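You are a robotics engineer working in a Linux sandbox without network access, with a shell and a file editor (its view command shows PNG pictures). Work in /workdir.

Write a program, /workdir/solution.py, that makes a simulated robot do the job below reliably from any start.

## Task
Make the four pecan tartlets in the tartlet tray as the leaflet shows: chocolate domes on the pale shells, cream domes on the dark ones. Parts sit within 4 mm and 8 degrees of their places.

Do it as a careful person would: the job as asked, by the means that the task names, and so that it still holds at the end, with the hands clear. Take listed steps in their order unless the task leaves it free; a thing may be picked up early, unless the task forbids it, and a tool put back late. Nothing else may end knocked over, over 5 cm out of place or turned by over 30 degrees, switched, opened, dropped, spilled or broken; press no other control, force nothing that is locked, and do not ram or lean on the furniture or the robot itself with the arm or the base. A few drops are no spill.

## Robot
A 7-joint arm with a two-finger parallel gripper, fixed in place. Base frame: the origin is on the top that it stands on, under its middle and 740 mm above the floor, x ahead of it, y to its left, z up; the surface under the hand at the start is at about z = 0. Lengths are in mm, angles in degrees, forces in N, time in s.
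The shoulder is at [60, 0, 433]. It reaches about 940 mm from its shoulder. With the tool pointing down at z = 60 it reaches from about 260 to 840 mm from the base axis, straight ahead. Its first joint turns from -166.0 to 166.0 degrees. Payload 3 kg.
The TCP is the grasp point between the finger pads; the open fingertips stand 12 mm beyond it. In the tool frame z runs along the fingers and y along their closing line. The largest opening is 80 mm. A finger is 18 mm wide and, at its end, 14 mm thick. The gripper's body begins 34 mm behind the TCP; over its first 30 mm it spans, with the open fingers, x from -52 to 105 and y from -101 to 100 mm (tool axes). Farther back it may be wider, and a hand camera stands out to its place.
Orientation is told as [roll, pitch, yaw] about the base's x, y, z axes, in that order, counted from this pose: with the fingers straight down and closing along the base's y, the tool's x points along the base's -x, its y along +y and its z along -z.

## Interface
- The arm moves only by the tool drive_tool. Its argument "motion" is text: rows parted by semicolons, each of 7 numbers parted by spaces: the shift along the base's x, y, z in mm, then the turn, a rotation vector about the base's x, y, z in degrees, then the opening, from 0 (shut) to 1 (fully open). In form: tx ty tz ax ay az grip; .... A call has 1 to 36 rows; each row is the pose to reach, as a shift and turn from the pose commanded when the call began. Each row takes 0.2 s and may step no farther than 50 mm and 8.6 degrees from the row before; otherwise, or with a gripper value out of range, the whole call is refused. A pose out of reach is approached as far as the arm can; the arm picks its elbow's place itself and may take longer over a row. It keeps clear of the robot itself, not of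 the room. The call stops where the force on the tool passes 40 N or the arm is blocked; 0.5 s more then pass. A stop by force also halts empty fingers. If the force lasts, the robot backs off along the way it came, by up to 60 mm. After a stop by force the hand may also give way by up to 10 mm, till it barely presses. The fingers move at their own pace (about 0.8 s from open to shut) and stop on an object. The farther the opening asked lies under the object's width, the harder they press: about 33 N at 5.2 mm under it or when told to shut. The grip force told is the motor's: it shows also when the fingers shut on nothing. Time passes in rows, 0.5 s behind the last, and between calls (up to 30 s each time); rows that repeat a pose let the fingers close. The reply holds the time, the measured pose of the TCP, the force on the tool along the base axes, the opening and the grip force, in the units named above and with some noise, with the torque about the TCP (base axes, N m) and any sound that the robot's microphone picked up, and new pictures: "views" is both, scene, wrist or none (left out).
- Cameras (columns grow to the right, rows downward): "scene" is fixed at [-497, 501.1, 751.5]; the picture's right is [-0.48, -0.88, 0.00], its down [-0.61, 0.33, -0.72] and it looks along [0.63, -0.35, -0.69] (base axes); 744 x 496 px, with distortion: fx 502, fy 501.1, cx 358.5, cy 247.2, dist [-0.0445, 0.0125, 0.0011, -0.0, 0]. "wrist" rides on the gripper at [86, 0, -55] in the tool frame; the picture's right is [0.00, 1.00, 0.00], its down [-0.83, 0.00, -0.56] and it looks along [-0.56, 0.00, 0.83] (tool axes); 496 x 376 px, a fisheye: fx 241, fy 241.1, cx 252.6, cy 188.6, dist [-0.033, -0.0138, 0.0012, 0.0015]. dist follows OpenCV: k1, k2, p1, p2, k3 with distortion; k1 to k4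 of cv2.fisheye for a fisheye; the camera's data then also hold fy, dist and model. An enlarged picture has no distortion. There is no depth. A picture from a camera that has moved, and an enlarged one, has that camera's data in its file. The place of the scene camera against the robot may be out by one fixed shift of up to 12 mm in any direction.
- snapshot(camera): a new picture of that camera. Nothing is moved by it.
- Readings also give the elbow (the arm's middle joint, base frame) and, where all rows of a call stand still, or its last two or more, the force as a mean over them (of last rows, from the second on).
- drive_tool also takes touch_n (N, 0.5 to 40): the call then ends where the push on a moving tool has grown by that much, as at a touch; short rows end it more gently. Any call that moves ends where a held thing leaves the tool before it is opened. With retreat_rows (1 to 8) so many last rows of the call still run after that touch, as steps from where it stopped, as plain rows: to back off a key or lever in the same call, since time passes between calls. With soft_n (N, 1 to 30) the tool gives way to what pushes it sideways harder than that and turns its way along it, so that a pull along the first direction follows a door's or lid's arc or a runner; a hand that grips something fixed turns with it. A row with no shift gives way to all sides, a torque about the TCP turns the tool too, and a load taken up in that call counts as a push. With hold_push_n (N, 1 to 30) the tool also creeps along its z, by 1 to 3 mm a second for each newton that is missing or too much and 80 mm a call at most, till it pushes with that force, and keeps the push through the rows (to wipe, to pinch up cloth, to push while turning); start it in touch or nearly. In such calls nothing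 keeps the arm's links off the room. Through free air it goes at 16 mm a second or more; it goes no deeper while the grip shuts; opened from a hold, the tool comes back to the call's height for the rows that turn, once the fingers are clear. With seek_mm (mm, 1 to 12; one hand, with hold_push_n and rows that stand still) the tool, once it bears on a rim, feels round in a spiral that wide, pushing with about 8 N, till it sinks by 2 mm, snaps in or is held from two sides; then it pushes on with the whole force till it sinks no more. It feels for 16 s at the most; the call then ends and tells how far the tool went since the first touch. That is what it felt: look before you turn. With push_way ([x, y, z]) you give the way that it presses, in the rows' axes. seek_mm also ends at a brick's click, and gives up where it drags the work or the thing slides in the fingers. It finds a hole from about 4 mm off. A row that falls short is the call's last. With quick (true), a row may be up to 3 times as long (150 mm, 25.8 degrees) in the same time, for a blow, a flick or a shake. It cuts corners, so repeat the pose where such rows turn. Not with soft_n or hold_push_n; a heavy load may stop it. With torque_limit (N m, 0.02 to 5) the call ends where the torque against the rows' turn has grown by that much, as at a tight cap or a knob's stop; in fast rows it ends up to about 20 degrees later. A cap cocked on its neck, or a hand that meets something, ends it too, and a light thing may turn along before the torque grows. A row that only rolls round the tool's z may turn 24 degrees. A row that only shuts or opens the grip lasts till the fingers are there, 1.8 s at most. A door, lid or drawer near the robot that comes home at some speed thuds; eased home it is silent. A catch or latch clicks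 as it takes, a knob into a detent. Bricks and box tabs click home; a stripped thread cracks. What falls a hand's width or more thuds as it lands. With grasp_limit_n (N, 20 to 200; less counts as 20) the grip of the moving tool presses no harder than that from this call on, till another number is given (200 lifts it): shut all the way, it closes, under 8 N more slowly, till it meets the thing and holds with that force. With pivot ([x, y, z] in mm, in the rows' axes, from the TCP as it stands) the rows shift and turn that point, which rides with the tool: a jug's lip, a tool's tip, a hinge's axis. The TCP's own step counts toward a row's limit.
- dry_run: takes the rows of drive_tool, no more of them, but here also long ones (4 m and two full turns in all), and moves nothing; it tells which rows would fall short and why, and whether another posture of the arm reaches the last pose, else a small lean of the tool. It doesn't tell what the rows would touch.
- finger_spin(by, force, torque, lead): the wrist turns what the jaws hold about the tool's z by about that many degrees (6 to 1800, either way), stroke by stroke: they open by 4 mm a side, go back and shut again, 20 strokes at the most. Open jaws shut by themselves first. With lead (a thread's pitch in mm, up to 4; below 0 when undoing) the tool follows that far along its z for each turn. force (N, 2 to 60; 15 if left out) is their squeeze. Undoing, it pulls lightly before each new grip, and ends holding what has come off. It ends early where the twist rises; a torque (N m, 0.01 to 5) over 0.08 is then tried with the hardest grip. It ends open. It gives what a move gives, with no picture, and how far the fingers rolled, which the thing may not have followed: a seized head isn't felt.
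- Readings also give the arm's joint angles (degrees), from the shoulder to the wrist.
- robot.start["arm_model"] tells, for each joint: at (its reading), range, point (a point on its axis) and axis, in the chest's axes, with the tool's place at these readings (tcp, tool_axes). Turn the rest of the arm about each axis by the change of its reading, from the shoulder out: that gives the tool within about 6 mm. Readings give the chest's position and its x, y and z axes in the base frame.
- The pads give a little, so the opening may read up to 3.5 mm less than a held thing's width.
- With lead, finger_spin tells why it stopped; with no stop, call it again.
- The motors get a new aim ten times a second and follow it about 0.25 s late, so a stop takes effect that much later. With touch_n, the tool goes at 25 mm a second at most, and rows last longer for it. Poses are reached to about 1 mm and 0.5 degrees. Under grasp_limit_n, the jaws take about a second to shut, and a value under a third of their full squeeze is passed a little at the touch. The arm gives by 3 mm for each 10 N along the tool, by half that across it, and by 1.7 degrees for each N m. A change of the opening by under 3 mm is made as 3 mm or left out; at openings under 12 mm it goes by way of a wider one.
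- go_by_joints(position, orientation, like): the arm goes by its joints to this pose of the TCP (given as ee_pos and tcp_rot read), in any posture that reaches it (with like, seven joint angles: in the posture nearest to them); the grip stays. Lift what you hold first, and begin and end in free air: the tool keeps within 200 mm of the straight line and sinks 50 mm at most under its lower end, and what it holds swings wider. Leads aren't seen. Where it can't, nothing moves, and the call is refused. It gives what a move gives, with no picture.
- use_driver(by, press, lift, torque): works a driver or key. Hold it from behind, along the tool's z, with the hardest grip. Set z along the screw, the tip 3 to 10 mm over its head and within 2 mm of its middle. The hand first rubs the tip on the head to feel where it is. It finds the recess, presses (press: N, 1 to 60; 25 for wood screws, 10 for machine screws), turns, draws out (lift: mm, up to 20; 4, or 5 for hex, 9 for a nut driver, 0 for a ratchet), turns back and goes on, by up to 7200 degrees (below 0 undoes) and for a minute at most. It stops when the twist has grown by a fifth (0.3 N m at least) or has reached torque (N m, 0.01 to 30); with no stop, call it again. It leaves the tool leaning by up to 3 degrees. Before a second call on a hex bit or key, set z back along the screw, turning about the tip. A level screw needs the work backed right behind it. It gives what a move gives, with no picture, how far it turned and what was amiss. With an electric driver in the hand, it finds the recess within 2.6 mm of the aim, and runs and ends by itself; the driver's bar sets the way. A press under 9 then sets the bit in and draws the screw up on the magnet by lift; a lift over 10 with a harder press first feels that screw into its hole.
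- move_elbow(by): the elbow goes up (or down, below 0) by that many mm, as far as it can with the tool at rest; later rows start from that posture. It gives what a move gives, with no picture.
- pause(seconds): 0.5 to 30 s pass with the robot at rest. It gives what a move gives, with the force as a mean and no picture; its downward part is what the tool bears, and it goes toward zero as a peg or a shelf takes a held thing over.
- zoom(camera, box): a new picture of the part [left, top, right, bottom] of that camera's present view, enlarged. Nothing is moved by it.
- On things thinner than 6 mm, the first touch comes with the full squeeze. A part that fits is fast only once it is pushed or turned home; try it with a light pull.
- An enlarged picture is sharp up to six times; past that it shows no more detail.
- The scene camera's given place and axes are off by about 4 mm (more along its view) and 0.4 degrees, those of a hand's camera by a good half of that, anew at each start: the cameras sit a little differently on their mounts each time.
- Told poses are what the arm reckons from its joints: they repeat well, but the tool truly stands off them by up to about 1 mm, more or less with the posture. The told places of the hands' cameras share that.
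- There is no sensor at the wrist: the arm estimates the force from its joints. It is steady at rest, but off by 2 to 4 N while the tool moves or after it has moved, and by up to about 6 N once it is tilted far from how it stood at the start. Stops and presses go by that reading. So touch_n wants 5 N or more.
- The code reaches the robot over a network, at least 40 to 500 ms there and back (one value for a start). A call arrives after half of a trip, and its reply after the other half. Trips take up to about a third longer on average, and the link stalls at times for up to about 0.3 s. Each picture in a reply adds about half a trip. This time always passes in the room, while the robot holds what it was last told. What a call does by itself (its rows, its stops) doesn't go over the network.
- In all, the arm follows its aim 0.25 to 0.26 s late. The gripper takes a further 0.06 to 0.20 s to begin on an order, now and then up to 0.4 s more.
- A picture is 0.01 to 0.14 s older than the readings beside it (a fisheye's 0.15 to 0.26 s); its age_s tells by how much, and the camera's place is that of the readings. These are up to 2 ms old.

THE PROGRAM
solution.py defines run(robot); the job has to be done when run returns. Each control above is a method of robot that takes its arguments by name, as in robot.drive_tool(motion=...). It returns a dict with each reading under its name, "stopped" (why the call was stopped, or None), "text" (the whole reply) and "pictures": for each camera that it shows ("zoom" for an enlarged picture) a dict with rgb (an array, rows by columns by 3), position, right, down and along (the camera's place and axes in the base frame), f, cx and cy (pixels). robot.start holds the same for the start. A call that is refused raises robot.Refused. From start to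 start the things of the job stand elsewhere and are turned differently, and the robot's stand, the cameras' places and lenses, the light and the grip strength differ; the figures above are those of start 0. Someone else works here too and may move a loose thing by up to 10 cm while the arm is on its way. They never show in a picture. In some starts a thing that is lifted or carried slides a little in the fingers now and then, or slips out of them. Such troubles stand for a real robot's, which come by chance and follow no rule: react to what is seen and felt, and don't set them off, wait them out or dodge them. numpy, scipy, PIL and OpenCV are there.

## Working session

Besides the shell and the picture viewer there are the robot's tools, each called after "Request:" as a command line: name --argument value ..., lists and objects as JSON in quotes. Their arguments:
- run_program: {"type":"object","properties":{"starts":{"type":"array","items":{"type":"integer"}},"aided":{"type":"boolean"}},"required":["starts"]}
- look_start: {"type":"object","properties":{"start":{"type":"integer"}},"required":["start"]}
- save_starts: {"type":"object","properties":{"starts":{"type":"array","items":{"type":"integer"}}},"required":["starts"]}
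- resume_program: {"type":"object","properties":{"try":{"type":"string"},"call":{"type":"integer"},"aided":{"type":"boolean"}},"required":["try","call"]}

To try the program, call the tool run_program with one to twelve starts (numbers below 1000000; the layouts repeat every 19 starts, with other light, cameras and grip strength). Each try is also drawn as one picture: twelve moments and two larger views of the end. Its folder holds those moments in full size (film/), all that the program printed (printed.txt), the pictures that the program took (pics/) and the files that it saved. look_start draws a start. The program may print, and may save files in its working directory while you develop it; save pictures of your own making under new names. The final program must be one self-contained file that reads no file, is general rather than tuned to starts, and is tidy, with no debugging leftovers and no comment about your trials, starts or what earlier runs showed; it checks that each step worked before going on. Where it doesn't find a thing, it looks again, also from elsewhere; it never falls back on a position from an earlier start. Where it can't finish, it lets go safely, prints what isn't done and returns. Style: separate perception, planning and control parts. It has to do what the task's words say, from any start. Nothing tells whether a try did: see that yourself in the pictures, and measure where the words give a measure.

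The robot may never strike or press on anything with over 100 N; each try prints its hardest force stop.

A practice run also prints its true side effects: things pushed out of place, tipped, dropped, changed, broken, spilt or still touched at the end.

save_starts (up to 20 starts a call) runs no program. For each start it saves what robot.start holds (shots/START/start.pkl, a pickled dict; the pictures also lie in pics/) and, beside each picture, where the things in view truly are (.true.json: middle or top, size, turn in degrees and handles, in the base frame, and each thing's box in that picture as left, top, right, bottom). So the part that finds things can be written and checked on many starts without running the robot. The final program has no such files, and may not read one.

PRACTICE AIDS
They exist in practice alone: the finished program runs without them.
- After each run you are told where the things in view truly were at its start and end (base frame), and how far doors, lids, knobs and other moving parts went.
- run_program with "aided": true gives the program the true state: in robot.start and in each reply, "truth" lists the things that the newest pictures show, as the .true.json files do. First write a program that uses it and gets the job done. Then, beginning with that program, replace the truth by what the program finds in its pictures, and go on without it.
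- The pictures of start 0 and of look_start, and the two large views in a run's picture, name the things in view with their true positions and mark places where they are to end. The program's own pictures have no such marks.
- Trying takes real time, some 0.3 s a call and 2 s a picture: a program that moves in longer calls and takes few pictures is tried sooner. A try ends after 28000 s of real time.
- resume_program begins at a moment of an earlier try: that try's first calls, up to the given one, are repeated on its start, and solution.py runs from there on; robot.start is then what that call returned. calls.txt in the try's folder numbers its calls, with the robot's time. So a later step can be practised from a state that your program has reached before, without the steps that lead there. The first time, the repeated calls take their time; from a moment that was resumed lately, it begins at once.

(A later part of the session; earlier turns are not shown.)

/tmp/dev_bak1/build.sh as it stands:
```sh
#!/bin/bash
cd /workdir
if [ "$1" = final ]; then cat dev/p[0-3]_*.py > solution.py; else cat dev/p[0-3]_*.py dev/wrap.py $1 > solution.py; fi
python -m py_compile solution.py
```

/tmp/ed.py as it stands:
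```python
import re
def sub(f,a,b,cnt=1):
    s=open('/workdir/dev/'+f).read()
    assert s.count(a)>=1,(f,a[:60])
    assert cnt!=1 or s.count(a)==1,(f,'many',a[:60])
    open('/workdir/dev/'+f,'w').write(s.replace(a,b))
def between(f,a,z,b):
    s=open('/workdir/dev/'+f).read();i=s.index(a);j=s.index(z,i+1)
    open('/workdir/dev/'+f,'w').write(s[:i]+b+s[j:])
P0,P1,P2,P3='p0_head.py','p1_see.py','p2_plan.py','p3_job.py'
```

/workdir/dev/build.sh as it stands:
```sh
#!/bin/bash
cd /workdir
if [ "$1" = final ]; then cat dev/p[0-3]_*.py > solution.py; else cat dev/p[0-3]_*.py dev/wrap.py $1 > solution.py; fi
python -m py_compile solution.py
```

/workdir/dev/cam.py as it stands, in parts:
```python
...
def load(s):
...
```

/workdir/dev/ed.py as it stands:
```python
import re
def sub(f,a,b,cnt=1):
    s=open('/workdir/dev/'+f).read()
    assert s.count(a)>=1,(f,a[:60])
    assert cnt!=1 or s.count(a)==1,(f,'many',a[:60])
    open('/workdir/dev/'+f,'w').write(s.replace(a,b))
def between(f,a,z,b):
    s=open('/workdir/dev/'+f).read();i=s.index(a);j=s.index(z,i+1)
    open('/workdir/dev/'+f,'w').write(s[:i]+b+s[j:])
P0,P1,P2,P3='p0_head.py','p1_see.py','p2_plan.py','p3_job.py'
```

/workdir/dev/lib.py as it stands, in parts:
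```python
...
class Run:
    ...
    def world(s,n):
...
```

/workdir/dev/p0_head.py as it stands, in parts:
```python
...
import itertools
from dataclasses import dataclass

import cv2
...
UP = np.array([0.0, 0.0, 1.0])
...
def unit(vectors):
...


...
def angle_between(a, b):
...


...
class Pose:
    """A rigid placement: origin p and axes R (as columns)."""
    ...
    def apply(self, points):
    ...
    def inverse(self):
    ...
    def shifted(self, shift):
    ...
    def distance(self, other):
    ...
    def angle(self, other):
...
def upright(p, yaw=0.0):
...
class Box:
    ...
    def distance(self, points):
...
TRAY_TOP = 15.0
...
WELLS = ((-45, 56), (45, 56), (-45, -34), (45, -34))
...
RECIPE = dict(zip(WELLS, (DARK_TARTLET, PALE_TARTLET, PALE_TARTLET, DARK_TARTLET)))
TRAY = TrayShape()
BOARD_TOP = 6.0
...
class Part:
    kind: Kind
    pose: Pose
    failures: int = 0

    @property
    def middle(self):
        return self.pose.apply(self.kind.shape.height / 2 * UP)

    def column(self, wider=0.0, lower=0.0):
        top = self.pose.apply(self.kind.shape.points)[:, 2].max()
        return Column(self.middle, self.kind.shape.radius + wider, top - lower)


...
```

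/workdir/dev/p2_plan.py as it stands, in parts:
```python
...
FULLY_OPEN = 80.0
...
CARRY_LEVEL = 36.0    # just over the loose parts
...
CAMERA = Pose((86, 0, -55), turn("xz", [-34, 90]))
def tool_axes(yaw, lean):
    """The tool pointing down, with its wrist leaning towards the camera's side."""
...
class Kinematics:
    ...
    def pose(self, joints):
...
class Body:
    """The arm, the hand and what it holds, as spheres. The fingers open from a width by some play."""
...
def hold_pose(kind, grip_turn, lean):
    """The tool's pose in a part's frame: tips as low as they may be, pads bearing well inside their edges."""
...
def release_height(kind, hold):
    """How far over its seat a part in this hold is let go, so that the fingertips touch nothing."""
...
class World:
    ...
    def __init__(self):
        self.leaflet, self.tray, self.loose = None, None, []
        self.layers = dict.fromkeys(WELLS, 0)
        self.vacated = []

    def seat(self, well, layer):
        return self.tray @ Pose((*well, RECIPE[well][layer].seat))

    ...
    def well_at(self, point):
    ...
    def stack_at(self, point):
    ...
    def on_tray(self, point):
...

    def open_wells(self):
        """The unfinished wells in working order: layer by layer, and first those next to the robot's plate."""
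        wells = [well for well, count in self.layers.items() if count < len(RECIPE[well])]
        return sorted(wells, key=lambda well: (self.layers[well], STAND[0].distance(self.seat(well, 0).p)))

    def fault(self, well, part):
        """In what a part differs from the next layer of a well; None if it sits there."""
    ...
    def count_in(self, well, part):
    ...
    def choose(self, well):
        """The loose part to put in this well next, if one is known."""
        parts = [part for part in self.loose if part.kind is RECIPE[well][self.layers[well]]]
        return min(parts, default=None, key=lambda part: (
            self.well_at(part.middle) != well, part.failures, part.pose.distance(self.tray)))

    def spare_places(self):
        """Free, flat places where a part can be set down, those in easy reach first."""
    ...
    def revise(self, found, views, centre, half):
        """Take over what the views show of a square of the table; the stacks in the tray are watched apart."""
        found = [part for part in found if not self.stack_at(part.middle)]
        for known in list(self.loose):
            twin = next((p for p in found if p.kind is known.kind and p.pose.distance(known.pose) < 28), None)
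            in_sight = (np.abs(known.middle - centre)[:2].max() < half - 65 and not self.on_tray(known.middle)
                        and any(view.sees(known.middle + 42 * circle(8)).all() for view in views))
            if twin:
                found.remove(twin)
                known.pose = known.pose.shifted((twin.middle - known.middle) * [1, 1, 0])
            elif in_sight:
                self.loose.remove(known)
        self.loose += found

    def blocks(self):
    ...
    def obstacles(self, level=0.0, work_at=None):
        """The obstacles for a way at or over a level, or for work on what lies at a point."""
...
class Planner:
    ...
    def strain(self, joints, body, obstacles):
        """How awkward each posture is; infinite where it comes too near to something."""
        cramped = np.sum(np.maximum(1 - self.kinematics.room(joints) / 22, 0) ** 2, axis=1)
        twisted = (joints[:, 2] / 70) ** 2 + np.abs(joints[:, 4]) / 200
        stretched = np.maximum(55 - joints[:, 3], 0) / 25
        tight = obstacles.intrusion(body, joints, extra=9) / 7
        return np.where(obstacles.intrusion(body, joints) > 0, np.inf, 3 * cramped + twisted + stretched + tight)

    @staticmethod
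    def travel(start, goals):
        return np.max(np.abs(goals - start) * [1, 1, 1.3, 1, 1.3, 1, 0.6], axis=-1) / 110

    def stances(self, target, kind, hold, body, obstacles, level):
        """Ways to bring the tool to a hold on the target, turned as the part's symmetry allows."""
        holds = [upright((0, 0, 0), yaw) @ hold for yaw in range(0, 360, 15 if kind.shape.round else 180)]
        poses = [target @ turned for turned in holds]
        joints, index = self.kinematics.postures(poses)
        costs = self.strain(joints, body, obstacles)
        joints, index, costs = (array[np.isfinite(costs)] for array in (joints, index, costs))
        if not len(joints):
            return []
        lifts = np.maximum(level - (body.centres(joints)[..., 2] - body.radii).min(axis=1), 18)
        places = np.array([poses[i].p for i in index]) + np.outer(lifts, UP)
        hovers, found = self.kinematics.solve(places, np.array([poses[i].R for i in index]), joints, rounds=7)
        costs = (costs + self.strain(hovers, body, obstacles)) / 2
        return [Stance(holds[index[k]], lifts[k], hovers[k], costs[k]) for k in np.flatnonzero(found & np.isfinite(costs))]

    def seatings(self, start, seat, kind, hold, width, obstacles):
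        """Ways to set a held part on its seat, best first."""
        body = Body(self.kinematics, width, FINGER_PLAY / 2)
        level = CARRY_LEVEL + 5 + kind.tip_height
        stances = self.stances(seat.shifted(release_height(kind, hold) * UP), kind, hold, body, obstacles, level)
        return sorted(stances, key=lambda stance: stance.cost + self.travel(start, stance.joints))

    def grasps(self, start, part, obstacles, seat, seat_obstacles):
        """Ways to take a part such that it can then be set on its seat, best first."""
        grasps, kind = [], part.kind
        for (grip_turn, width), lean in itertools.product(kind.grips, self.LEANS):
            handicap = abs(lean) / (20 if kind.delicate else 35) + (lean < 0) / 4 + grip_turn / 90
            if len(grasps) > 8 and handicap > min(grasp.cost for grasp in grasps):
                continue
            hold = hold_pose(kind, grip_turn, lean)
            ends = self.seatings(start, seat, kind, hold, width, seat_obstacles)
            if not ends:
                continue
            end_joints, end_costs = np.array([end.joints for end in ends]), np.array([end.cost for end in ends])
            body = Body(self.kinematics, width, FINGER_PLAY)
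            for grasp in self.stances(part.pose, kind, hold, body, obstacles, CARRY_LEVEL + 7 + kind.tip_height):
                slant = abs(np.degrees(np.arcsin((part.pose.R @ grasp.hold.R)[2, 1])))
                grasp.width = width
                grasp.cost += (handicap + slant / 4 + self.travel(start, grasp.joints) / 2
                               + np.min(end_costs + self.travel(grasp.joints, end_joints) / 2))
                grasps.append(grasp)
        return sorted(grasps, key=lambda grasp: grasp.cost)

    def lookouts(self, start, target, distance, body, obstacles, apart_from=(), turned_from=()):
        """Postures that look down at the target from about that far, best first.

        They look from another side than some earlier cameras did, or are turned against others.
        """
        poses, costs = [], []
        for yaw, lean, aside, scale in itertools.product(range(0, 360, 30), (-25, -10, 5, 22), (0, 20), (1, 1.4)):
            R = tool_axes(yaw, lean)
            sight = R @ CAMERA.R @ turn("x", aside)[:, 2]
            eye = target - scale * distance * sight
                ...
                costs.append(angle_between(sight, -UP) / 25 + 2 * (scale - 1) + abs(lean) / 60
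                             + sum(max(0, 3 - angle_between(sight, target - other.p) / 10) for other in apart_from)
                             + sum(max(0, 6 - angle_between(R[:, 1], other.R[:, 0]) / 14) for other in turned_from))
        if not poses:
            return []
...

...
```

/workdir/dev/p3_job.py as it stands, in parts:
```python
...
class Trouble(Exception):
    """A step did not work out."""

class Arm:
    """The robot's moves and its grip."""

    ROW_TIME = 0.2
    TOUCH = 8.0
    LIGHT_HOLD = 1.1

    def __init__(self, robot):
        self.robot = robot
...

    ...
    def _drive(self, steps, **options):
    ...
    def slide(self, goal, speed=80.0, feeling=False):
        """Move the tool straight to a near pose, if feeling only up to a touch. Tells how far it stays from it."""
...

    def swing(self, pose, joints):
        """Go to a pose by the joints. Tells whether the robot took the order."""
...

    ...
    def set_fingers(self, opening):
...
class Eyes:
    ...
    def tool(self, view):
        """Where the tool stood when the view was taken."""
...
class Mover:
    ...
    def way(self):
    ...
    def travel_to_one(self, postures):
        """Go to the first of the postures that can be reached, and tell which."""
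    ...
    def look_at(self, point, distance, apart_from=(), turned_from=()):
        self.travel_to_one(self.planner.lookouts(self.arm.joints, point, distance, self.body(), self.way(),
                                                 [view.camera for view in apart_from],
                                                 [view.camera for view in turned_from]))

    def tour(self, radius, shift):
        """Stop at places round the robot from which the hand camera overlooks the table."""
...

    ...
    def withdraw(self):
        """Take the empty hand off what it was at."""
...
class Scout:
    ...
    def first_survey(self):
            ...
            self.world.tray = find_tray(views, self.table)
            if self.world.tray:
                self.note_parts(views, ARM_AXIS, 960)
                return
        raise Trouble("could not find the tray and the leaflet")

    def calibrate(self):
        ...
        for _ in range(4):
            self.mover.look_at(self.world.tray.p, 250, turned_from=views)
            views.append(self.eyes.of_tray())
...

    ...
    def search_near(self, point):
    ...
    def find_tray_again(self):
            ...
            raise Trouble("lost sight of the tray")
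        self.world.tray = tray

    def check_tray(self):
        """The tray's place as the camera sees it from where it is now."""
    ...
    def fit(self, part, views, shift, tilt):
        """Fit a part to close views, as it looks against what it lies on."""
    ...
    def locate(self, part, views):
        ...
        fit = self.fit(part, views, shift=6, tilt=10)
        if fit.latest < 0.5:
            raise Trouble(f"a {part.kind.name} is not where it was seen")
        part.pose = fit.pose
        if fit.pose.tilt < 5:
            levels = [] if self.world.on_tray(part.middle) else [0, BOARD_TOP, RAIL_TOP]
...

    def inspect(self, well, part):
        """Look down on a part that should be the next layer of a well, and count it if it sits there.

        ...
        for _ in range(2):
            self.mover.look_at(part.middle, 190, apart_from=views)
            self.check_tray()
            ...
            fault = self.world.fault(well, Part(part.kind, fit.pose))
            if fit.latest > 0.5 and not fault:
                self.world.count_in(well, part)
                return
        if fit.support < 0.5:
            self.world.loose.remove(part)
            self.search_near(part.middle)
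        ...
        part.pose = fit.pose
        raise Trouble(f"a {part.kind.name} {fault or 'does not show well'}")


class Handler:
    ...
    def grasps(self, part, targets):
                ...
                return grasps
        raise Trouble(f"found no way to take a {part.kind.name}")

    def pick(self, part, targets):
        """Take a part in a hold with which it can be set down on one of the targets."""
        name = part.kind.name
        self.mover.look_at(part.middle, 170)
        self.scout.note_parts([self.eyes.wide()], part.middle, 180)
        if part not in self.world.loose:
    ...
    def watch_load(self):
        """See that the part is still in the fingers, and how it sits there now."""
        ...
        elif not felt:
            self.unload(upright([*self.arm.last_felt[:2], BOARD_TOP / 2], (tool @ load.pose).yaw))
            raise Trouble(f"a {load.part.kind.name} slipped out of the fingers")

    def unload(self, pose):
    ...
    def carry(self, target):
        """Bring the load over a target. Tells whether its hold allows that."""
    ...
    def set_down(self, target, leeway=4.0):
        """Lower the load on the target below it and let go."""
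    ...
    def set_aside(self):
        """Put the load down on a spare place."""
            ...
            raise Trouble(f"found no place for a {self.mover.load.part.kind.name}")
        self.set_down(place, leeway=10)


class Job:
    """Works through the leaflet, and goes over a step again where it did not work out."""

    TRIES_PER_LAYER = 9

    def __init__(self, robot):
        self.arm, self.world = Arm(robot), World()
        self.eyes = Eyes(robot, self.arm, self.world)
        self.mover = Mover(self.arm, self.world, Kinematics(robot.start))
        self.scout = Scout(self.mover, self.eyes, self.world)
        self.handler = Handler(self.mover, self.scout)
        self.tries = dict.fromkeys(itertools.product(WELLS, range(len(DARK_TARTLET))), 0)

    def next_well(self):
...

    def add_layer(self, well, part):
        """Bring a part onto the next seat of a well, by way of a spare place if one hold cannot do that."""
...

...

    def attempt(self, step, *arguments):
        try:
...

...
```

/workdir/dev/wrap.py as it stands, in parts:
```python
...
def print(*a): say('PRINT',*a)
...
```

```bash
cd /workdir/dev; cat > /tmp/e3.py <<'E'
import sys;sys.path.insert(0,'/workdir/dev')
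from ed import *
sub(P0,"from dataclasses import dataclass\n","from dataclasses import dataclass, field\n")
sub(P0,"    failures: int = 0\n","    setbacks: list = field(default_factory=list)  # the tool's poses where a step with this part failed\n")
sub(P2,"part.failures, part.pose","len(part.setbacks), part.pose")
# planner
between(P2,"    def stances(self","        poses = [target @ turned",'''    @staticmethod
    def likeness(R, earlier):
        """How much a turn of the tool is like those of some earlier poses."""
        return sum(max(0, 6 - Pose(R=R).angle(other) / 14) for other in earlier)

    def holds(self, kind):
        """The holds on a kind of part, each with its width and its handicap."""
        return [(hold_pose(kind, grip_turn, lean), width,
                 abs(lean) / (20 if kind.delicate else 35) + (lean < 0) / 4 + grip_turn / 90)
                for (grip_turn, width), lean in itertools.product(kind.grips, self.LEANS)]

    def stances(self, target, is_round, hold, body, obstacles, level):
        """Ways to bring the tool to a hold on the target, turned as its symmetry allows."""
        holds = [upright((0, 0, 0), yaw) @ hold for yaw in range(0, 360, 15 if is_round else 180)]
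''')
sub(P2,"release_height(kind, hold) * UP), kind, hold, body, obstacles, level)","release_height(kind, hold) * UP), kind.shape.round, hold, body,\n                               obstacles, level)")
between(P2,"        grasps, kind = [], part.kind","            ends = self.seatings",'''        grasps, kind = [], part.kind
        for hold, width, handicap in self.holds(kind):
            if len(grasps) > 8 and handicap > min(grasp.cost for grasp in grasps):
                continue
''')
between(P2,"            for grasp in self.stances(part.pose","                grasps.append(grasp)",'''            level = CARRY_LEVEL + 7 + kind.tip_height
            for grasp in self.stances(part.pose, kind.shape.round, hold, body, obstacles, level):
                R = part.pose.R @ grasp.hold.R
                slant = abs(np.degrees(np.arcsin(R[2, 1])))
                grasp.width = width
                grasp.cost += (handicap + slant / 4 + self.likeness(R, part.setbacks) / 2
                               + self.travel(start, grasp.joints) / 2
                               + np.min(end_costs + self.travel(grasp.joints, end_joints) / 2))
''')
sub(P2,'''    def lookouts(self''','''    def can_seat(self, start, seat, kind, obstacles):
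        return any(self.seatings(start, seat, kind, hold, width, obstacles) for hold, width, _ in self.holds(kind))

    def presses(self, start, point, obstacles):
        """Ways to set the shut fingers just over a point, best first."""
        body, stances = Body(self.kinematics, 0), []
        for lean in (0, 15, -15):
            hold = Pose(tool_axes(0, lean) @ [np.sign(lean) * -9, 0, -12] + 2 * UP, tool_axes(0, lean))
            stances += self.stances(Pose(point), True, hold, body, obstacles, 65)
        return sorted(stances, key=lambda stance: stance.cost + angle_between(stance.hold.R[:, 2], -UP) / 10
                      + self.travel(start, stance.joints))

    def lookouts(self''')
sub(P2,"They look from another side than some earlier cameras did, or are turned against others.","They look from another side than the hand did at some earlier poses, or are turned against others.")
between(P2,"                             + sum(max(0, 3 - angle_between(sight","        if not poses:",'''                             + sum(max(0, 3 - angle_between(sight, target - eye) / 10) for eye in eyes)
                             + self.likeness(R, turned_from))
''')
sub(P2,"        poses, costs = [], []\n","        poses, costs, eyes = [], [], [pose.apply(CAMERA.p) for pose in apart_from]\n")
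sub(P2,"target - eye) / 10) for eye in eyes)","target - other) / 10) for other in eyes)")
between(P3,"        self.travel_to_one(self.planner.lookouts","    def tour",'''        self.travel_to_one(self.planner.lookouts(self.arm.joints, point, distance, self.body(), self.way(),
                                                 apart_from, turned_from))

''')
sub(P3,"turned_from=views)","turned_from=[self.eyes.tool(view) for view in views])")
sub(P3,"apart_from=views)","apart_from=[self.eyes.tool(view) for view in views])")
sub(P3,"        self.mover.look_at(part.middle, 170)\n","        self.mover.look_at(part.middle, 170, turned_from=part.setbacks)\n")
# world
sub(P2,'''    def seat(self, well, layer):''','''    def move_tray(self, pose):
        """Take over a new place of the tray, with all that lies on it."""
        for part in self.loose:
            if self.on_tray(part.middle):
                part.pose = pose @ self.tray.inverse() @ part.pose
        self.tray = pose

    def seat(self, well, layer):''')
sub(P3,"        self.world.tray = tray\n","        self.world.move_tray(tray)\n")
sub(P2,"""        self.vacated = []
""","""        self.vacated = []
        self.tray_home = None  # where the tray stood at first, till it has been drawn back that way
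""")
sub(P3,"""            if self.world.tray:
                self.note_parts""","""            if self.world.tray:
                self.world.tray_home = self.world.tray.p
                self.note_parts""")
sub(P3,'''            if fit.latest > 0.5 and not fault:''','''            if max(fit.latest, fit.support) > 0.5 and not fault:''')
sub(P3,'''        raise Trouble(f"a {part.kind.name} {fault or 'does not show well'}")''','''        raise Trouble(f"a {part.kind.name} {fault}")''')
sub(P3,'''        if fit.support < 0.5:
            self.world.loose.remove(part)''','''        if max(fit.latest, fit.support) <= 0.5:
            self.world.loose.remove(part)''')
sub(P3,'''class Arm:''','''class OutOfReach(Trouble):
    """No hold takes a part."""


class Arm:''')
sub(P3,'''raise Trouble(f"found no way to take''','''raise OutOfReach(f"found no way to take''')
sub(P3,'''    def swing(self, pose, joints):''','''    def wipe(self, shift):
        """Press the tool down on what it touches and move it along."""
        self._drive(np.outer(np.r_[np.zeros(6), np.linspace(0, 1, 18), 1], np.r_[shift, 0, 0, 0]),
                    hold_push_n=self.PRESS, push_way=[0, 0, -1])

    def swing(self, pose, joints):''')
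sub(P3,"    TOUCH = 8.0\n","    TOUCH = 8.0\n    PRESS = 12.0\n")
sub(P3,'''        self.set_down(place, leeway=10)
''','''        self.set_down(place, leeway=10)

    def draw_tray_back(self):
        """Slide a tray that someone has pushed out of reach a little way towards where it stood."""
        way, self.world.tray_home = self.world.tray_home - self.world.tray.p, None
        middle = self.world.tray.apply([*np.mean(WELLS, axis=0), TRAY_TOP])
        presses = self.planner.presses(self.arm.joints, middle, self.world.obstacles())
        goal = Pose(middle) @ presses[self.mover.travel_to_one([press.joints for press in presses])].hold
        self.arm.set_fingers(0)
        self.arm.slide(goal, speed=25, feeling=True)
        if not self.arm.stopped:
            self.arm.wipe(unit(way) * min(np.linalg.norm(way), 42))
        self.arm.slide(self.arm.pose.shifted(55 * UP), speed=40)
        self.arm.set_fingers(FULLY_OPEN)
        self.scout.find_tray_again()
''')
between(P3,"    def add_layer(self","    def attempt(self",'''    def bring(self, well, part):
        """Bring a part onto the next seat of a well, by way of a spare place if one hold cannot do that."""
        layer = self.world.layers[well]
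        if not self.mover.load:
            self.make_reachable(well, part.kind)
            self.handler.pick(part, [self.world.seat(well, layer), *self.world.spare_places()])
        if not self.handler.carry(self.world.seat(well, layer)):
            self.handler.set_aside()
            return False
        self.scout.check_tray()
        self.handler.set_down(self.world.seat(well, layer))
        return True

    def make_reachable(self, well, kind):
        seat = self.world.seat(well, self.world.layers[well])
        if not self.mover.planner.can_seat(self.arm.joints, seat, kind, self.world.obstacles(work_at=seat.p)):
            if self.world.tray_home is not None and np.linalg.norm(self.world.tray_home - self.world.tray.p) > 15:
                self.handler.draw_tray_back()
            raise OutOfReach(f"the seat of a {kind.name} is out of reach")

    def add_layer(self, well, part):
        """A part that sits in its well a little amiss and cannot be taken again is left as it is."""
        in_well = not self.mover.load and self.world.well_at(part.middle) == well
        try:
            if in_well and not self.world.fault(well, part) or self.bring(well, part):
                self.scout.inspect(well, part)
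        except OutOfReach:
            if not in_well or part.pose.distance(self.world.seat(well, self.world.layers[well])) > 8:
                raise
            print(f"not put right: a {part.kind.name} {self.world.fault(well, part)}")
            self.world.count_in(well, part)

    def recover(self, part):
        """Get clear after a step has failed, and find the part again."""
        part.setbacks.append(self.arm.pose)
        if self.mover.load:
            self.handler.watch_load()
            return
        self.mover.withdraw()
        if not self.world.stack_at(part.middle):
            self.scout.search_near(part.middle)

''')
E
python /tmp/e3.py; ./build.sh; sed -n 55,70p ../runs/026_start20/calls.txt
```

```text
55 78.7 s zoom
56 78.9 s snapshot
57 81.2 s go_by_joints
58 83.4 s go_by_joints
59 84.9 s go_by_joints
60 86.1 s pause
61 86.2 s snapshot
62 86.5 s zoom
63 90.1 s go_by_joints
64 91.2 s pause
65 91.3 s zoom
66 92.7 s drive_tool
67 95.5 s drive_tool
68 96.8 s drive_tool
69 98.6 s drive_tool
70 99.9 s drive_tool
```

```bash
cd /workdir/dev; cat > /tmp/e4.py <<'E'
import sys;sys.path.insert(0,'/workdir/dev')
from ed import *
sub(P2,'''    def open_wells(self):''','''    def fallen(self, pose):
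        """Where a part would come to rest under a pose."""
        well, z = self.well_at(pose.p), TRAY_TOP if self.on_tray(pose.p) else BOARD_TOP / 2
        if well:
            z = RECIPE[well][min(self.layers[well], len(RECIPE[well]) - 1)].seat
        return upright([*pose.p[:2], z], pose.yaw)

    def open_wells(self):''')
sub(P2,'''        self.loose += found
''','''        for part in found:
            if self.on_tray(part.middle):
                part.pose = self.fallen(part.pose)
        self.loose += found
''')
sub(P3,"self.unload(upright([*self.arm.last_felt[:2], BOARD_TOP / 2], (tool @ load.pose).yaw))","self.unload(self.world.fallen(Pose(self.arm.last_felt, (tool @ load.pose).R)))")
sub(P3,'''        if fit.latest < 0.5:
            raise Trouble(f"a {part.kind.name} is not where it was seen")''','''        if fit.latest < 0.5:
            if self.world.on_tray(part.middle) and len(views) == 1:
                self.world.loose.remove(part)
            raise Trouble(f"a {part.kind.name} is not where it was seen")''')
sub(P3,"        if not self.world.stack_at(part.middle):\n","        if part not in self.world.loose or not self.world.stack_at(part.middle):\n")
E
python /tmp/e4.py; ./build.sh
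```

```text
(no output)
```

Request:
run_program --starts '[20,3,0,2,5,7,8,9]' --aided true

```text
start 20: the program ran to its end; ended at 882 s after 700 calls; force stops 0; side effects: none; picture: runs/027_start20/film.png
truly, at the start (base frame, mm): tartlet tray middle [328.0, 4.0, 8.0], turned -130.0 degrees; plain tartlet shell middle [641.0, 268.0, 16.0], turned 43.0 degrees; pecan filling disc middle [808.0, 275.0, 8.0], turned -112.0 degrees; chocolate dome middle [77.0, -459.0, 12.0], turned 165.0 degrees; pecan half middle [153.0, -146.0, 19.0], turned -129.0 degrees; cocoa tartlet shell middle [349.0, 249.0, 10.0], turned 0.0 degrees; pecan filling disc middle [416.0, 353.0, 8.0], turned -152.0 degrees; bourbon cream dome middle [279.0, -237.0, 12.0], turned 28.0 degrees; pecan half middle [102.0, -201.0, 19.0], turned -137.0 degrees; cocoa tartlet shell middle [477.0, 115.0, 16.0], turned -104.0 degrees; pecan filling disc middle [579.0, -13.0, 8.0], turned -148.0 degrees; bourbon cream dome middle [216.0, -297.0, 13.0], turned 92.0 degrees; plain tartlet shell middle [536.0, 224.0, 16.0], turned 38.0 degrees; pecan filling disc middle [600.0, 173.0, 14.0], turned 171.0 degrees; chocolate dome middle [95.0, -341.0, 15.0], turned 57.0 degrees; pecan half middle [1.0, -311.0, 19.0], turned -137.0 degrees
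truly, at the end (base frame, mm): tartlet tray middle [328.0, 4.0, 8.0], turned -130.0 degrees; plain tartlet shell middle [341.0, -66.0, 17.0], turned 135.0 degrees; pecan filling disc middle [401.0, 2.0, 19.0], turned 19.0 degrees; chocolate dome middle [341.0, -66.0, 35.0], turned 10.0 degrees; pecan half middle [157.0, -142.0, 19.0], turned -129.0 degrees; cocoa tartlet shell middle [400.0, 2.0, 17.0], turned -67.0 degrees; pecan filling disc middle [342.0, -67.0, 19.0], turned 23.0 degrees; bourbon cream dome middle [273.0, -8.0, 35.0], turned -150.0 degrees; pecan half middle [273.0, -9.0, 49.0], turned -130.0 degrees; cocoa tartlet shell middle [272.0, -8.0, 17.0], turned 0.0 degrees; pecan filling disc middle [273.0, -9.0, 19.0], turned 39.0 degrees; bourbon cream dome middle [400.0, 2.0, 35.0], turned -147.0 degrees; pecan half middle [331.0, 60.0, 49.0], turned 50.0 degrees; plain tartlet shell middle [330.0, 60.0, 17.0], turned 12.0 degrees; pecan filling disc middle [331.0, 60.0, 19.0], turned 146.0 degrees; chocolate dome middle [331.0, 60.0, 35.0], turned 84.0 degrees
TRUE 0.5 1.1 0.9 1.2 | 1.3 0.5 0.3 0.4 | 0.5 1.1 0.3 0.6 | - 0.5y0 0.3y0 0.4y0
calls 700 real 490 cpu 52 layers [3, 4, 4, 4] troubles 11

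start 3: the program ran to its end; ended at 901 s after 657 calls; force stops 0; side effects: none; picture: runs/027_start3/film.png
truly, at the start (base frame, mm): tartlet tray middle [233.0, 141.0, 8.0], turned -95.0 degrees; plain tartlet shell middle [122.0, 634.0, 10.0], turned 52.0 degrees; pecan filling disc middle [365.0, 546.0, 12.0], turned 34.0 degrees; chocolate dome middle [331.0, -128.0, 14.0], turned 166.0 degrees; pecan half middle [185.0, -59.0, 19.0], turned -85.0 degrees; cocoa tartlet shell middle [11.0, 300.0, 10.0], turned -58.0 degrees; pecan filling disc middle [6.0, 407.0, 8.0], turned -153.0 degrees; bourbon cream dome middle [319.0, -31.0, 15.0], turned 97.0 degrees; pecan half middle [186.0, -134.0, 19.0], turned -93.0 degrees; cocoa tartlet shell middle [312.0, 308.0, 16.0], turned 151.0 degrees; pecan filling disc middle [416.0, 316.0, 8.0], turned -167.0 degrees; bourbon cream dome middle [302.0, -319.0, 15.0], turned -51.0 degrees; pecan half middle [187.0, -208.0, 19.0], turned -85.0 degrees; plain tartlet shell middle [270.0, 544.0, 16.0], turned 96.0 degrees; pecan filling disc middle [346.0, 458.0, 14.0], turned 146.0 degrees; chocolate dome middle [195.0, -353.0, 14.0], turned -40.0 degrees
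truly, at the end (base frame, mm): tartlet tray middle [233.0, 141.0, 8.0], turned -95.0 degrees; plain tartlet shell middle [284.0, 92.0, 17.0], turned 141.0 degrees; pecan filling disc middle [292.0, 180.0, 19.0], turned -67.0 degrees; chocolate dome middle [204.0, 188.0, 35.0], turned -135.0 degrees; pecan half middle [197.0, 99.0, 49.0], turned -93.0 degrees; cocoa tartlet shell middle [292.0, 181.0, 17.0], turned -86.0 degrees; pecan filling disc middle [285.0, 92.0, 19.0], turned -90.0 degrees; bourbon cream dome middle [194.0, 100.0, 35.0], turned 98.0 degrees; pecan half middle [202.0, 189.0, 49.0], turned -96.0 degrees; cocoa tartlet shell middle [194.0, 99.0, 17.0], turned 1.0 degrees; pecan filling disc middle [195.0, 99.0, 19.0], turned 19.0 degrees; bourbon cream dome middle [294.0, 181.0, 35.0], turned 141.0 degrees; pecan half middle [285.0, 92.0, 49.0], turned 85.0 degrees; plain tartlet shell middle [203.0, 189.0, 17.0], turned -144.0 degrees; pecan filling disc middle [204.0, 189.0, 19.0], turned -79.0 degrees; chocolate dome middle [285.0, 91.0, 35.0], turned 146.0 degrees
TRUE 0.7 1.1 0.2 1.2 | 1.2 0.7 1.0 0.2 | 1.3 0.3 1.2 1.5 | - 0.7y0 1.1y1 1.8y2
calls 657 real 505 cpu 47 layers [4, 4, 4, 4] troubles 2

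start 0: the program ran to its end; ended at 924 s after 638 calls; force stops 0; side effects: none; picture: runs/027_start0/film.png
truly, at the start (base frame, mm): tartlet tray middle [256.0, 146.0, 8.0], turned -51.0 degrees; plain tartlet shell middle [-115.0, 433.0, 16.0], turned 69.0 degrees; pecan filling disc middle [60.0, 332.0, 14.0], turned 178.0 degrees; chocolate dome middle [381.0, -283.0, 9.0], turned -136.0 degrees; pecan half middle [319.0, -69.0, 19.0], turned -39.0 degrees; cocoa tartlet shell middle [153.0, 541.0, 10.0], turned 39.0 degrees; pecan filling disc middle [-6.0, 405.0, 14.0], turned 42.0 degrees; bourbon cream dome middle [496.0, 90.0, 9.0], turned -2.0 degrees; pecan half middle [374.0, -120.0, 19.0], turned -47.0 degrees; cocoa tartlet shell middle [227.0, 342.0, 10.0], turned 117.0 degrees; pecan filling disc middle [-169.0, 260.0, 8.0], turned 96.0 degrees; bourbon cream dome middle [608.0, -165.0, 15.0], turned 64.0 degrees; pecan half middle [429.0, -171.0, 19.0], turned -39.0 degrees; plain tartlet shell middle [89.0, 479.0, 10.0], turned 74.0 degrees; pecan filling disc middle [11.0, 256.0, 14.0], turned 111.0 degrees; chocolate dome middle [449.0, -37.0, 15.0], turned -144.0 degrees
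truly, at the end (base frame, mm): tartlet tray middle [256.0, 146.0, 8.0], turned -51.0 degrees; plain tartlet shell middle [326.0, 146.0, 17.0], turned -149.0 degrees; pecan filling disc middle [258.0, 89.0, 19.0], turned 141.0 degrees; chocolate dome middle [326.0, 145.0, 35.0], turned -106.0 degrees; pecan half middle [201.0, 162.0, 49.0], turned -50.0 degrees; cocoa tartlet shell middle [271.0, 216.0, 17.0], turned 131.0 degrees; pecan filling disc middle [272.0, 217.0, 19.0], turned 5.0 degrees; bourbon cream dome middle [258.0, 90.0, 35.0], turned 132.0 degrees; pecan half middle [258.0, 90.0, 49.0], turned -52.0 degrees; cocoa tartlet shell middle [257.0, 88.0, 17.0], turned -12.0 degrees; pecan filling disc middle [327.0, 146.0, 19.0], turned 51.0 degrees; bourbon cream dome middle [272.0, 217.0, 35.0], turned -109.0 degrees; pecan half middle [271.0, 216.0, 49.0], turned -52.0 degrees; plain tartlet shell middle [200.0, 159.0, 17.0], turned 169.0 degrees; pecan filling disc middle [200.0, 159.0, 19.0], turned 62.0 degrees; chocolate dome middle [200.0, 159.0, 35.0], turned -113.0 degrees
TRUE 0.3 1.9 1.4 1.9 | 1.1 0.9 1.4 0.6 | 1.1 2.2 1.4 0.4 | 0.3y1 0.7y0 2.4y1 0.4y1
calls 638 real 508 cpu 43 layers [4, 4, 4, 4] troubles 3

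start 2: the program ran to its end; ended at 696 s after 604 calls; force stops 0; side effects: none; picture: runs/027_start2/film.png
truly, at the start (base frame, mm): tartlet tray middle [313.0, 131.0, 8.0], turned -97.0 degrees; plain tartlet shell middle [66.0, 544.0, 10.0], turned 4.0 degrees; pecan filling disc middle [536.0, 348.0, 8.0], turned 168.0 degrees; chocolate dome middle [398.0, -109.0, 9.0], turned 109.0 degrees; pecan half middle [215.0, -58.0, 19.0], turned -86.0 degrees; cocoa tartlet shell middle [50.0, 327.0, 10.0], turned -41.0 degrees; pecan filling disc middle [180.0, 661.0, 8.0], turned -155.0 degrees; bourbon cream dome middle [337.0, -21.0, 15.0], turned 21.0 degrees; pecan half middle [215.0, -133.0, 19.0], turned -94.0 degrees; cocoa tartlet shell middle [213.0, 288.0, 16.0], turned 0.0 degrees; pecan filling disc middle [424.0, 603.0, 8.0], turned 33.0 degrees; bourbon cream dome middle [180.0, -382.0, 9.0], turned -52.0 degrees; pecan half middle [215.0, -207.0, 19.0], turned -86.0 degrees; plain tartlet shell middle [322.0, 424.0, 16.0], turned 124.0 degrees; pecan filling disc middle [223.0, 382.0, 14.0], turned -89.0 degrees; chocolate dome middle [328.0, -289.0, 15.0], turned 133.0 degrees
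truly, at the end (base frame, mm): tartlet tray middle [313.0, 131.0, 8.0], turned -97.0 degrees; plain tartlet shell middle [362.0, 80.0, 17.0], turned 4.0 degrees; pecan filling disc middle [286.0, 179.0, 19.0], turned 160.0 degrees; chocolate dome middle [284.0, 179.0, 35.0], turned 143.0 degrees; pecan half middle [374.0, 169.0, 49.0], turned 79.0 degrees; cocoa tartlet shell middle [374.0, 168.0, 17.0], turned -99.0 degrees; pecan filling disc middle [373.0, 168.0, 19.0], turned 144.0 degrees; bourbon cream dome middle [273.0, 90.0, 35.0], turned 30.0 degrees; pecan half middle [272.0, 90.0, 49.0], turned -98.0 degrees; cocoa tartlet shell middle [274.0, 89.0, 17.0], turned -2.0 degrees; pecan filling disc middle [363.0, 80.0, 19.0], turned -88.0 degrees; bourbon cream dome middle [375.0, 168.0, 35.0], turned -147.0 degrees; pecan half middle [284.0, 180.0, 49.0], turned 81.0 degrees; plain tartlet shell middle [284.0, 179.0, 17.0], turned 122.0 degrees; pecan filling disc middle [273.0, 90.0, 19.0], turned 108.0 degrees; chocolate dome middle [362.0, 79.0, 35.0], turned 125.0 degrees
TRUE 0.8 1.2 1.1 1.5 | 1.4 0.5 1.5 0.9 | 1.3 1.2 1.1 0.9 | 0.2y4 18.0y0 0.8y2 1.8y1
calls 604 real 407 cpu 40 layers [4, 4, 4, 4] troubles 4

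start 5: the program ran to its end; ended at 829 s after 707 calls; force stops 0; side effects: none; picture: runs/027_start5/film.png
truly, at the start (base frame, mm): tartlet tray middle [239.0, 131.0, 8.0], turned -88.0 degrees; plain tartlet shell middle [465.0, 597.0, 10.0], turned -45.0 degrees; pecan filling disc middle [106.0, 615.0, 12.0], turned 122.0 degrees; chocolate dome middle [231.0, -413.0, 9.0], turned -59.0 degrees; pecan half middle [215.0, -58.0, 19.0], turned -86.0 degrees; cocoa tartlet shell middle [272.0, 314.0, 16.0], turned -108.0 degrees; pecan filling disc middle [240.0, 495.0, 14.0], turned -136.0 degrees; bourbon cream dome middle [322.0, -73.0, 15.0], turned -36.0 degrees; pecan half middle [215.0, -133.0, 19.0], turned -94.0 degrees; pecan filling disc middle [198.0, 622.0, 12.0], turned -7.0 degrees; bourbon cream dome middle [348.0, -144.0, 15.0], turned 85.0 degrees; pecan half middle [215.0, -207.0, 19.0], turned -86.0 degrees; plain tartlet shell middle [259.0, 414.0, 16.0], turned -95.0 degrees; chocolate dome middle [462.0, -216.0, 9.0], turned -76.0 degrees; pecan half middle [215.0, -282.0, 19.0], turned -94.0 degrees; leaflet middle [510.0, 263.0, 133.0], turned -76.0 degrees
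truly, at the end (base frame, mm): tartlet tray middle [239.0, 131.0, 8.0], turned -88.0 degrees; plain tartlet shell middle [296.0, 87.0, 17.0], turned -10.0 degrees; pecan filling disc middle [294.0, 178.0, 19.0], turned -159.0 degrees; chocolate dome middle [296.0, 87.0, 35.0], turned 1.0 degrees; pecan half middle [203.0, 174.0, 49.0], turned -90.0 degrees; cocoa tartlet shell middle [205.0, 85.0, 17.0], turned -64.0 degrees; pecan filling disc middle [204.0, 175.0, 19.0], turned 38.0 degrees; bourbon cream dome middle [206.0, 85.0, 35.0], turned -27.0 degrees; pecan half middle [206.0, 85.0, 49.0], turned -91.0 degrees; cocoa tartlet shell middle [293.0, 177.0, 17.0], turned -47.0 degrees; pecan filling disc middle [205.0, 85.0, 19.0], turned 80.0 degrees; bourbon cream dome middle [294.0, 178.0, 35.0], turned 61.0 degrees; pecan half middle [294.0, 178.0, 49.0], turned -88.0 degrees; plain tartlet shell middle [202.0, 175.0, 17.0], turned -138.0 degrees; pecan filling disc middle [296.0, 88.0, 19.0], turned -150.0 degrees; chocolate dome middle [204.0, 175.0, 35.0], turned -51.0 degrees
TRUE 1.0 1.1 1.5 1.6 | 0.6 0.5 0.6 1.6 | 0.6 1.1 0.6 0.6 | 0.6t180y0 - 0.9y2 0.6y3
calls 707 real 488 cpu 54 layers [4, 4, 4, 4] troubles 4

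start 7: the program ran to its end; ended at 700 s after 437 calls; force stops 0; side effects: none; picture: runs/027_start7/film.png
truly, at the start (base frame, mm): tartlet tray middle [274.0, 28.0, 8.0], turned -87.0 degrees; plain tartlet shell middle [447.0, 536.0, 10.0], turned -165.0 degrees; pecan filling disc middle [133.0, 517.0, 11.0], turned 113.0 degrees; chocolate dome middle [117.0, -481.0, 9.0], turned 133.0 degrees; pecan half middle [204.0, -153.0, 19.0], turned -88.0 degrees; cocoa tartlet shell middle [101.0, 290.0, 14.0], turned 89.0 degrees; pecan filling disc middle [385.0, 253.0, 8.0], turned 106.0 degrees; bourbon cream dome middle [522.0, -326.0, 9.0], turned -162.0 degrees; pecan half middle [202.0, -228.0, 19.0], turned -96.0 degrees; cocoa tartlet shell middle [255.0, 314.0, 16.0], turned -176.0 degrees; pecan filling disc middle [363.0, 418.0, 8.0], turned 98.0 degrees; bourbon cream dome middle [433.0, -243.0, 9.0], turned -21.0 degrees; pecan half middle [199.0, -302.0, 19.0], turned -88.0 degrees; plain tartlet shell middle [191.0, 189.0, 16.0], turned 66.0 degrees; pecan filling disc middle [226.0, 461.0, 14.0], turned 132.0 degrees; chocolate dome middle [352.0, -330.0, 13.0], turned -130.0 degrees
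truly, at the end (base frame, mm): tartlet tray middle [274.0, 28.0, 8.0], turned -87.0 degrees; plain tartlet shell middle [332.0, -13.0, 17.0], turned -98.0 degrees; pecan filling disc middle [333.0, -14.0, 19.0], turned -145.0 degrees; chocolate dome middle [117.0, -481.0, 9.0], turned 133.0 degrees; pecan half middle [204.0, -153.0, 19.0], turned -88.0 degrees; cocoa tartlet shell middle [327.0, 76.0, 17.0], turned 71.0 degrees; pecan filling disc middle [239.0, 71.0, 19.0], turned -38.0 degrees; bourbon cream dome middle [226.0, 460.0, 15.0], turned -158.0 degrees; pecan half middle [202.0, -228.0, 19.0], turned -96.0 degrees; cocoa tartlet shell middle [243.0, -19.0, 17.0], turned 17.0 degrees; pecan filling disc middle [244.0, -19.0, 19.0], turned -98.0 degrees; bourbon cream dome middle [245.0, -19.0, 35.0], turned 134.0 degrees; pecan half middle [199.0, -302.0, 19.0], turned -88.0 degrees; plain tartlet shell middle [238.0, 71.0, 17.0], turned 63.0 degrees; pecan filling disc middle [328.0, 76.0, 19.0], turned -151.0 degrees; chocolate dome middle [239.0, 71.0, 35.0], turned 63.0 degrees
TRUE 0.6 1.0 0.3 0.7 | 0.5 0.7 1.3 1.6 | - - 1.3 2.6 | - - - -
calls 437 real 1140 cpu 761 layers [2, 2, 3, 3] troubles 40

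start 8: the program ran to its end; ended at 844 s after 602 calls; force stops 0; side effects: none; picture: runs/027_start8/film.png
truly, at the start (base frame, mm): tartlet tray middle [270.0, 144.0, 8.0], turned -87.0 degrees; plain tartlet shell middle [173.0, 671.0, 10.0], turned 72.0 degrees; pecan filling disc middle [355.0, 559.0, 12.0], turned 74.0 degrees; chocolate dome middle [247.0, -377.0, 9.0], turned 102.0 degrees; pecan half middle [191.0, -50.0, 19.0], turned -83.0 degrees; cocoa tartlet shell middle [296.0, 425.0, 16.0], turned -22.0 degrees; pecan filling disc middle [40.0, 333.0, 8.0], turned 144.0 degrees; bourbon cream dome middle [292.0, -42.0, 15.0], turned 113.0 degrees; pecan half middle [195.0, -125.0, 19.0], turned -91.0 degrees; cocoa tartlet shell middle [204.0, 317.0, 16.0], turned 179.0 degrees; pecan filling disc middle [454.0, 645.0, 8.0], turned 86.0 degrees; bourbon cream dome middle [345.0, -216.0, 14.0], turned -73.0 degrees; pecan half middle [198.0, -200.0, 19.0], turned -83.0 degrees; plain tartlet shell middle [265.0, 537.0, 16.0], turned 81.0 degrees; pecan filling disc middle [403.0, 300.0, 8.0], turned 22.0 degrees; chocolate dome middle [398.0, -100.0, 9.0], turned 118.0 degrees
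truly, at the end (base frame, mm): tartlet tray middle [270.0, 144.0, 8.0], turned -87.0 degrees; plain tartlet shell middle [327.0, 101.0, 17.0], turned 140.0 degrees; pecan filling disc middle [323.0, 192.0, 19.0], turned -48.0 degrees; chocolate dome middle [328.0, 102.0, 35.0], turned -145.0 degrees; pecan half middle [233.0, 187.0, 49.0], turned -87.0 degrees; cocoa tartlet shell middle [323.0, 192.0, 17.0], turned -38.0 degrees; pecan filling disc middle [238.0, 97.0, 19.0], turned 132.0 degrees; bourbon cream dome middle [238.0, 97.0, 35.0], turned 137.0 degrees; pecan half middle [238.0, 98.0, 49.0], turned -87.0 degrees; cocoa tartlet shell middle [237.0, 97.0, 17.0], turned -152.0 degrees; pecan filling disc middle [328.0, 101.0, 19.0], turned 167.0 degrees; bourbon cream dome middle [323.0, 192.0, 35.0], turned 72.0 degrees; pecan half middle [324.0, 192.0, 49.0], turned 93.0 degrees; plain tartlet shell middle [233.0, 187.0, 17.0], turned 29.0 degrees; pecan filling disc middle [234.0, 188.0, 19.0], turned -174.0 degrees; chocolate dome middle [235.0, 188.0, 35.0], turned -88.0 degrees
TRUE 0.6 1.6 0.7 1.4 | 0.6 1.0 0.9 0.5 | 0.6 0.3 1.6 0.5 | 0.5y0 - 0.7y0 0.8y0
calls 602 real 463 cpu 40 layers [4, 4, 4, 4] troubles 1

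start 9: the program ran to its end; ended at 788 s after 625 calls; force stops 0; side effects: none; picture: runs/027_start9/film.png
truly, at the start (base frame, mm): tartlet tray middle [245.0, 176.0, 8.0], turned -90.0 degrees; plain tartlet shell middle [34.0, 534.0, 10.0], turned 112.0 degrees; pecan filling disc middle [105.0, 693.0, 8.0], turned 16.0 degrees; chocolate dome middle [366.0, -86.0, 13.0], turned 6.0 degrees; pecan half middle [215.0, -8.0, 19.0], turned -86.0 degrees; cocoa tartlet shell middle [134.0, 425.0, 10.0], turned -1.0 degrees; pecan filling disc middle [372.0, 564.0, 11.0], turned 24.0 degrees; bourbon cream dome middle [276.0, 12.0, 15.0], turned 153.0 degrees; pecan half middle [215.0, -83.0, 19.0], turned -94.0 degrees; cocoa tartlet shell middle [228.0, 433.0, 16.0], turned -86.0 degrees; pecan filling disc middle [258.0, 331.0, 14.0], turned -24.0 degrees; bourbon cream dome middle [344.0, -239.0, 15.0], turned 176.0 degrees; plain tartlet shell middle [402.0, 342.0, 10.0], turned 175.0 degrees; pecan filling disc middle [380.0, 418.0, 8.0], turned 80.0 degrees; chocolate dome middle [267.0, -389.0, 9.0], turned 4.0 degrees; leaflet middle [557.0, 274.0, 133.0], turned -89.0 degrees
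truly, at the end (base frame, mm): tartlet tray middle [245.0, 176.0, 8.0], turned -90.0 degrees; plain tartlet shell middle [300.0, 130.0, 17.0], turned -111.0 degrees; pecan filling disc middle [302.0, 221.0, 19.0], turned 88.0 degrees; chocolate dome middle [211.0, 220.0, 35.0], turned 50.0 degrees; pecan half middle [210.0, 130.0, 49.0], turned -90.0 degrees; cocoa tartlet shell middle [302.0, 221.0, 17.0], turned 11.0 degrees; pecan filling disc middle [301.0, 131.0, 19.0], turned -177.0 degrees; bourbon cream dome middle [211.0, 130.0, 35.0], turned 164.0 degrees; pecan half middle [211.0, 221.0, 49.0], turned -87.0 degrees; cocoa tartlet shell middle [210.0, 131.0, 17.0], turned -178.0 degrees; pecan filling disc middle [211.0, 131.0, 19.0], turned 174.0 degrees; bourbon cream dome middle [300.0, 220.0, 35.0], turned 104.0 degrees; pecan half middle [302.0, 130.0, 49.0], turned 90.0 degrees; plain tartlet shell middle [211.0, 220.0, 17.0], turned 54.0 degrees; pecan filling disc middle [211.0, 221.0, 19.0], turned -107.0 degrees; chocolate dome middle [300.0, 131.0, 35.0], turned -158.0 degrees
TRUE 1.0 1.4 1.0 1.0 | 1.0 0.0 0.0 0.0 | 1.4 1.0 1.0 1.0 | 19.0y1 1.4y0 0.0y2 1.4y0
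calls 625 real 444 cpu 45 layers [4, 4, 4, 4] troubles 2
```

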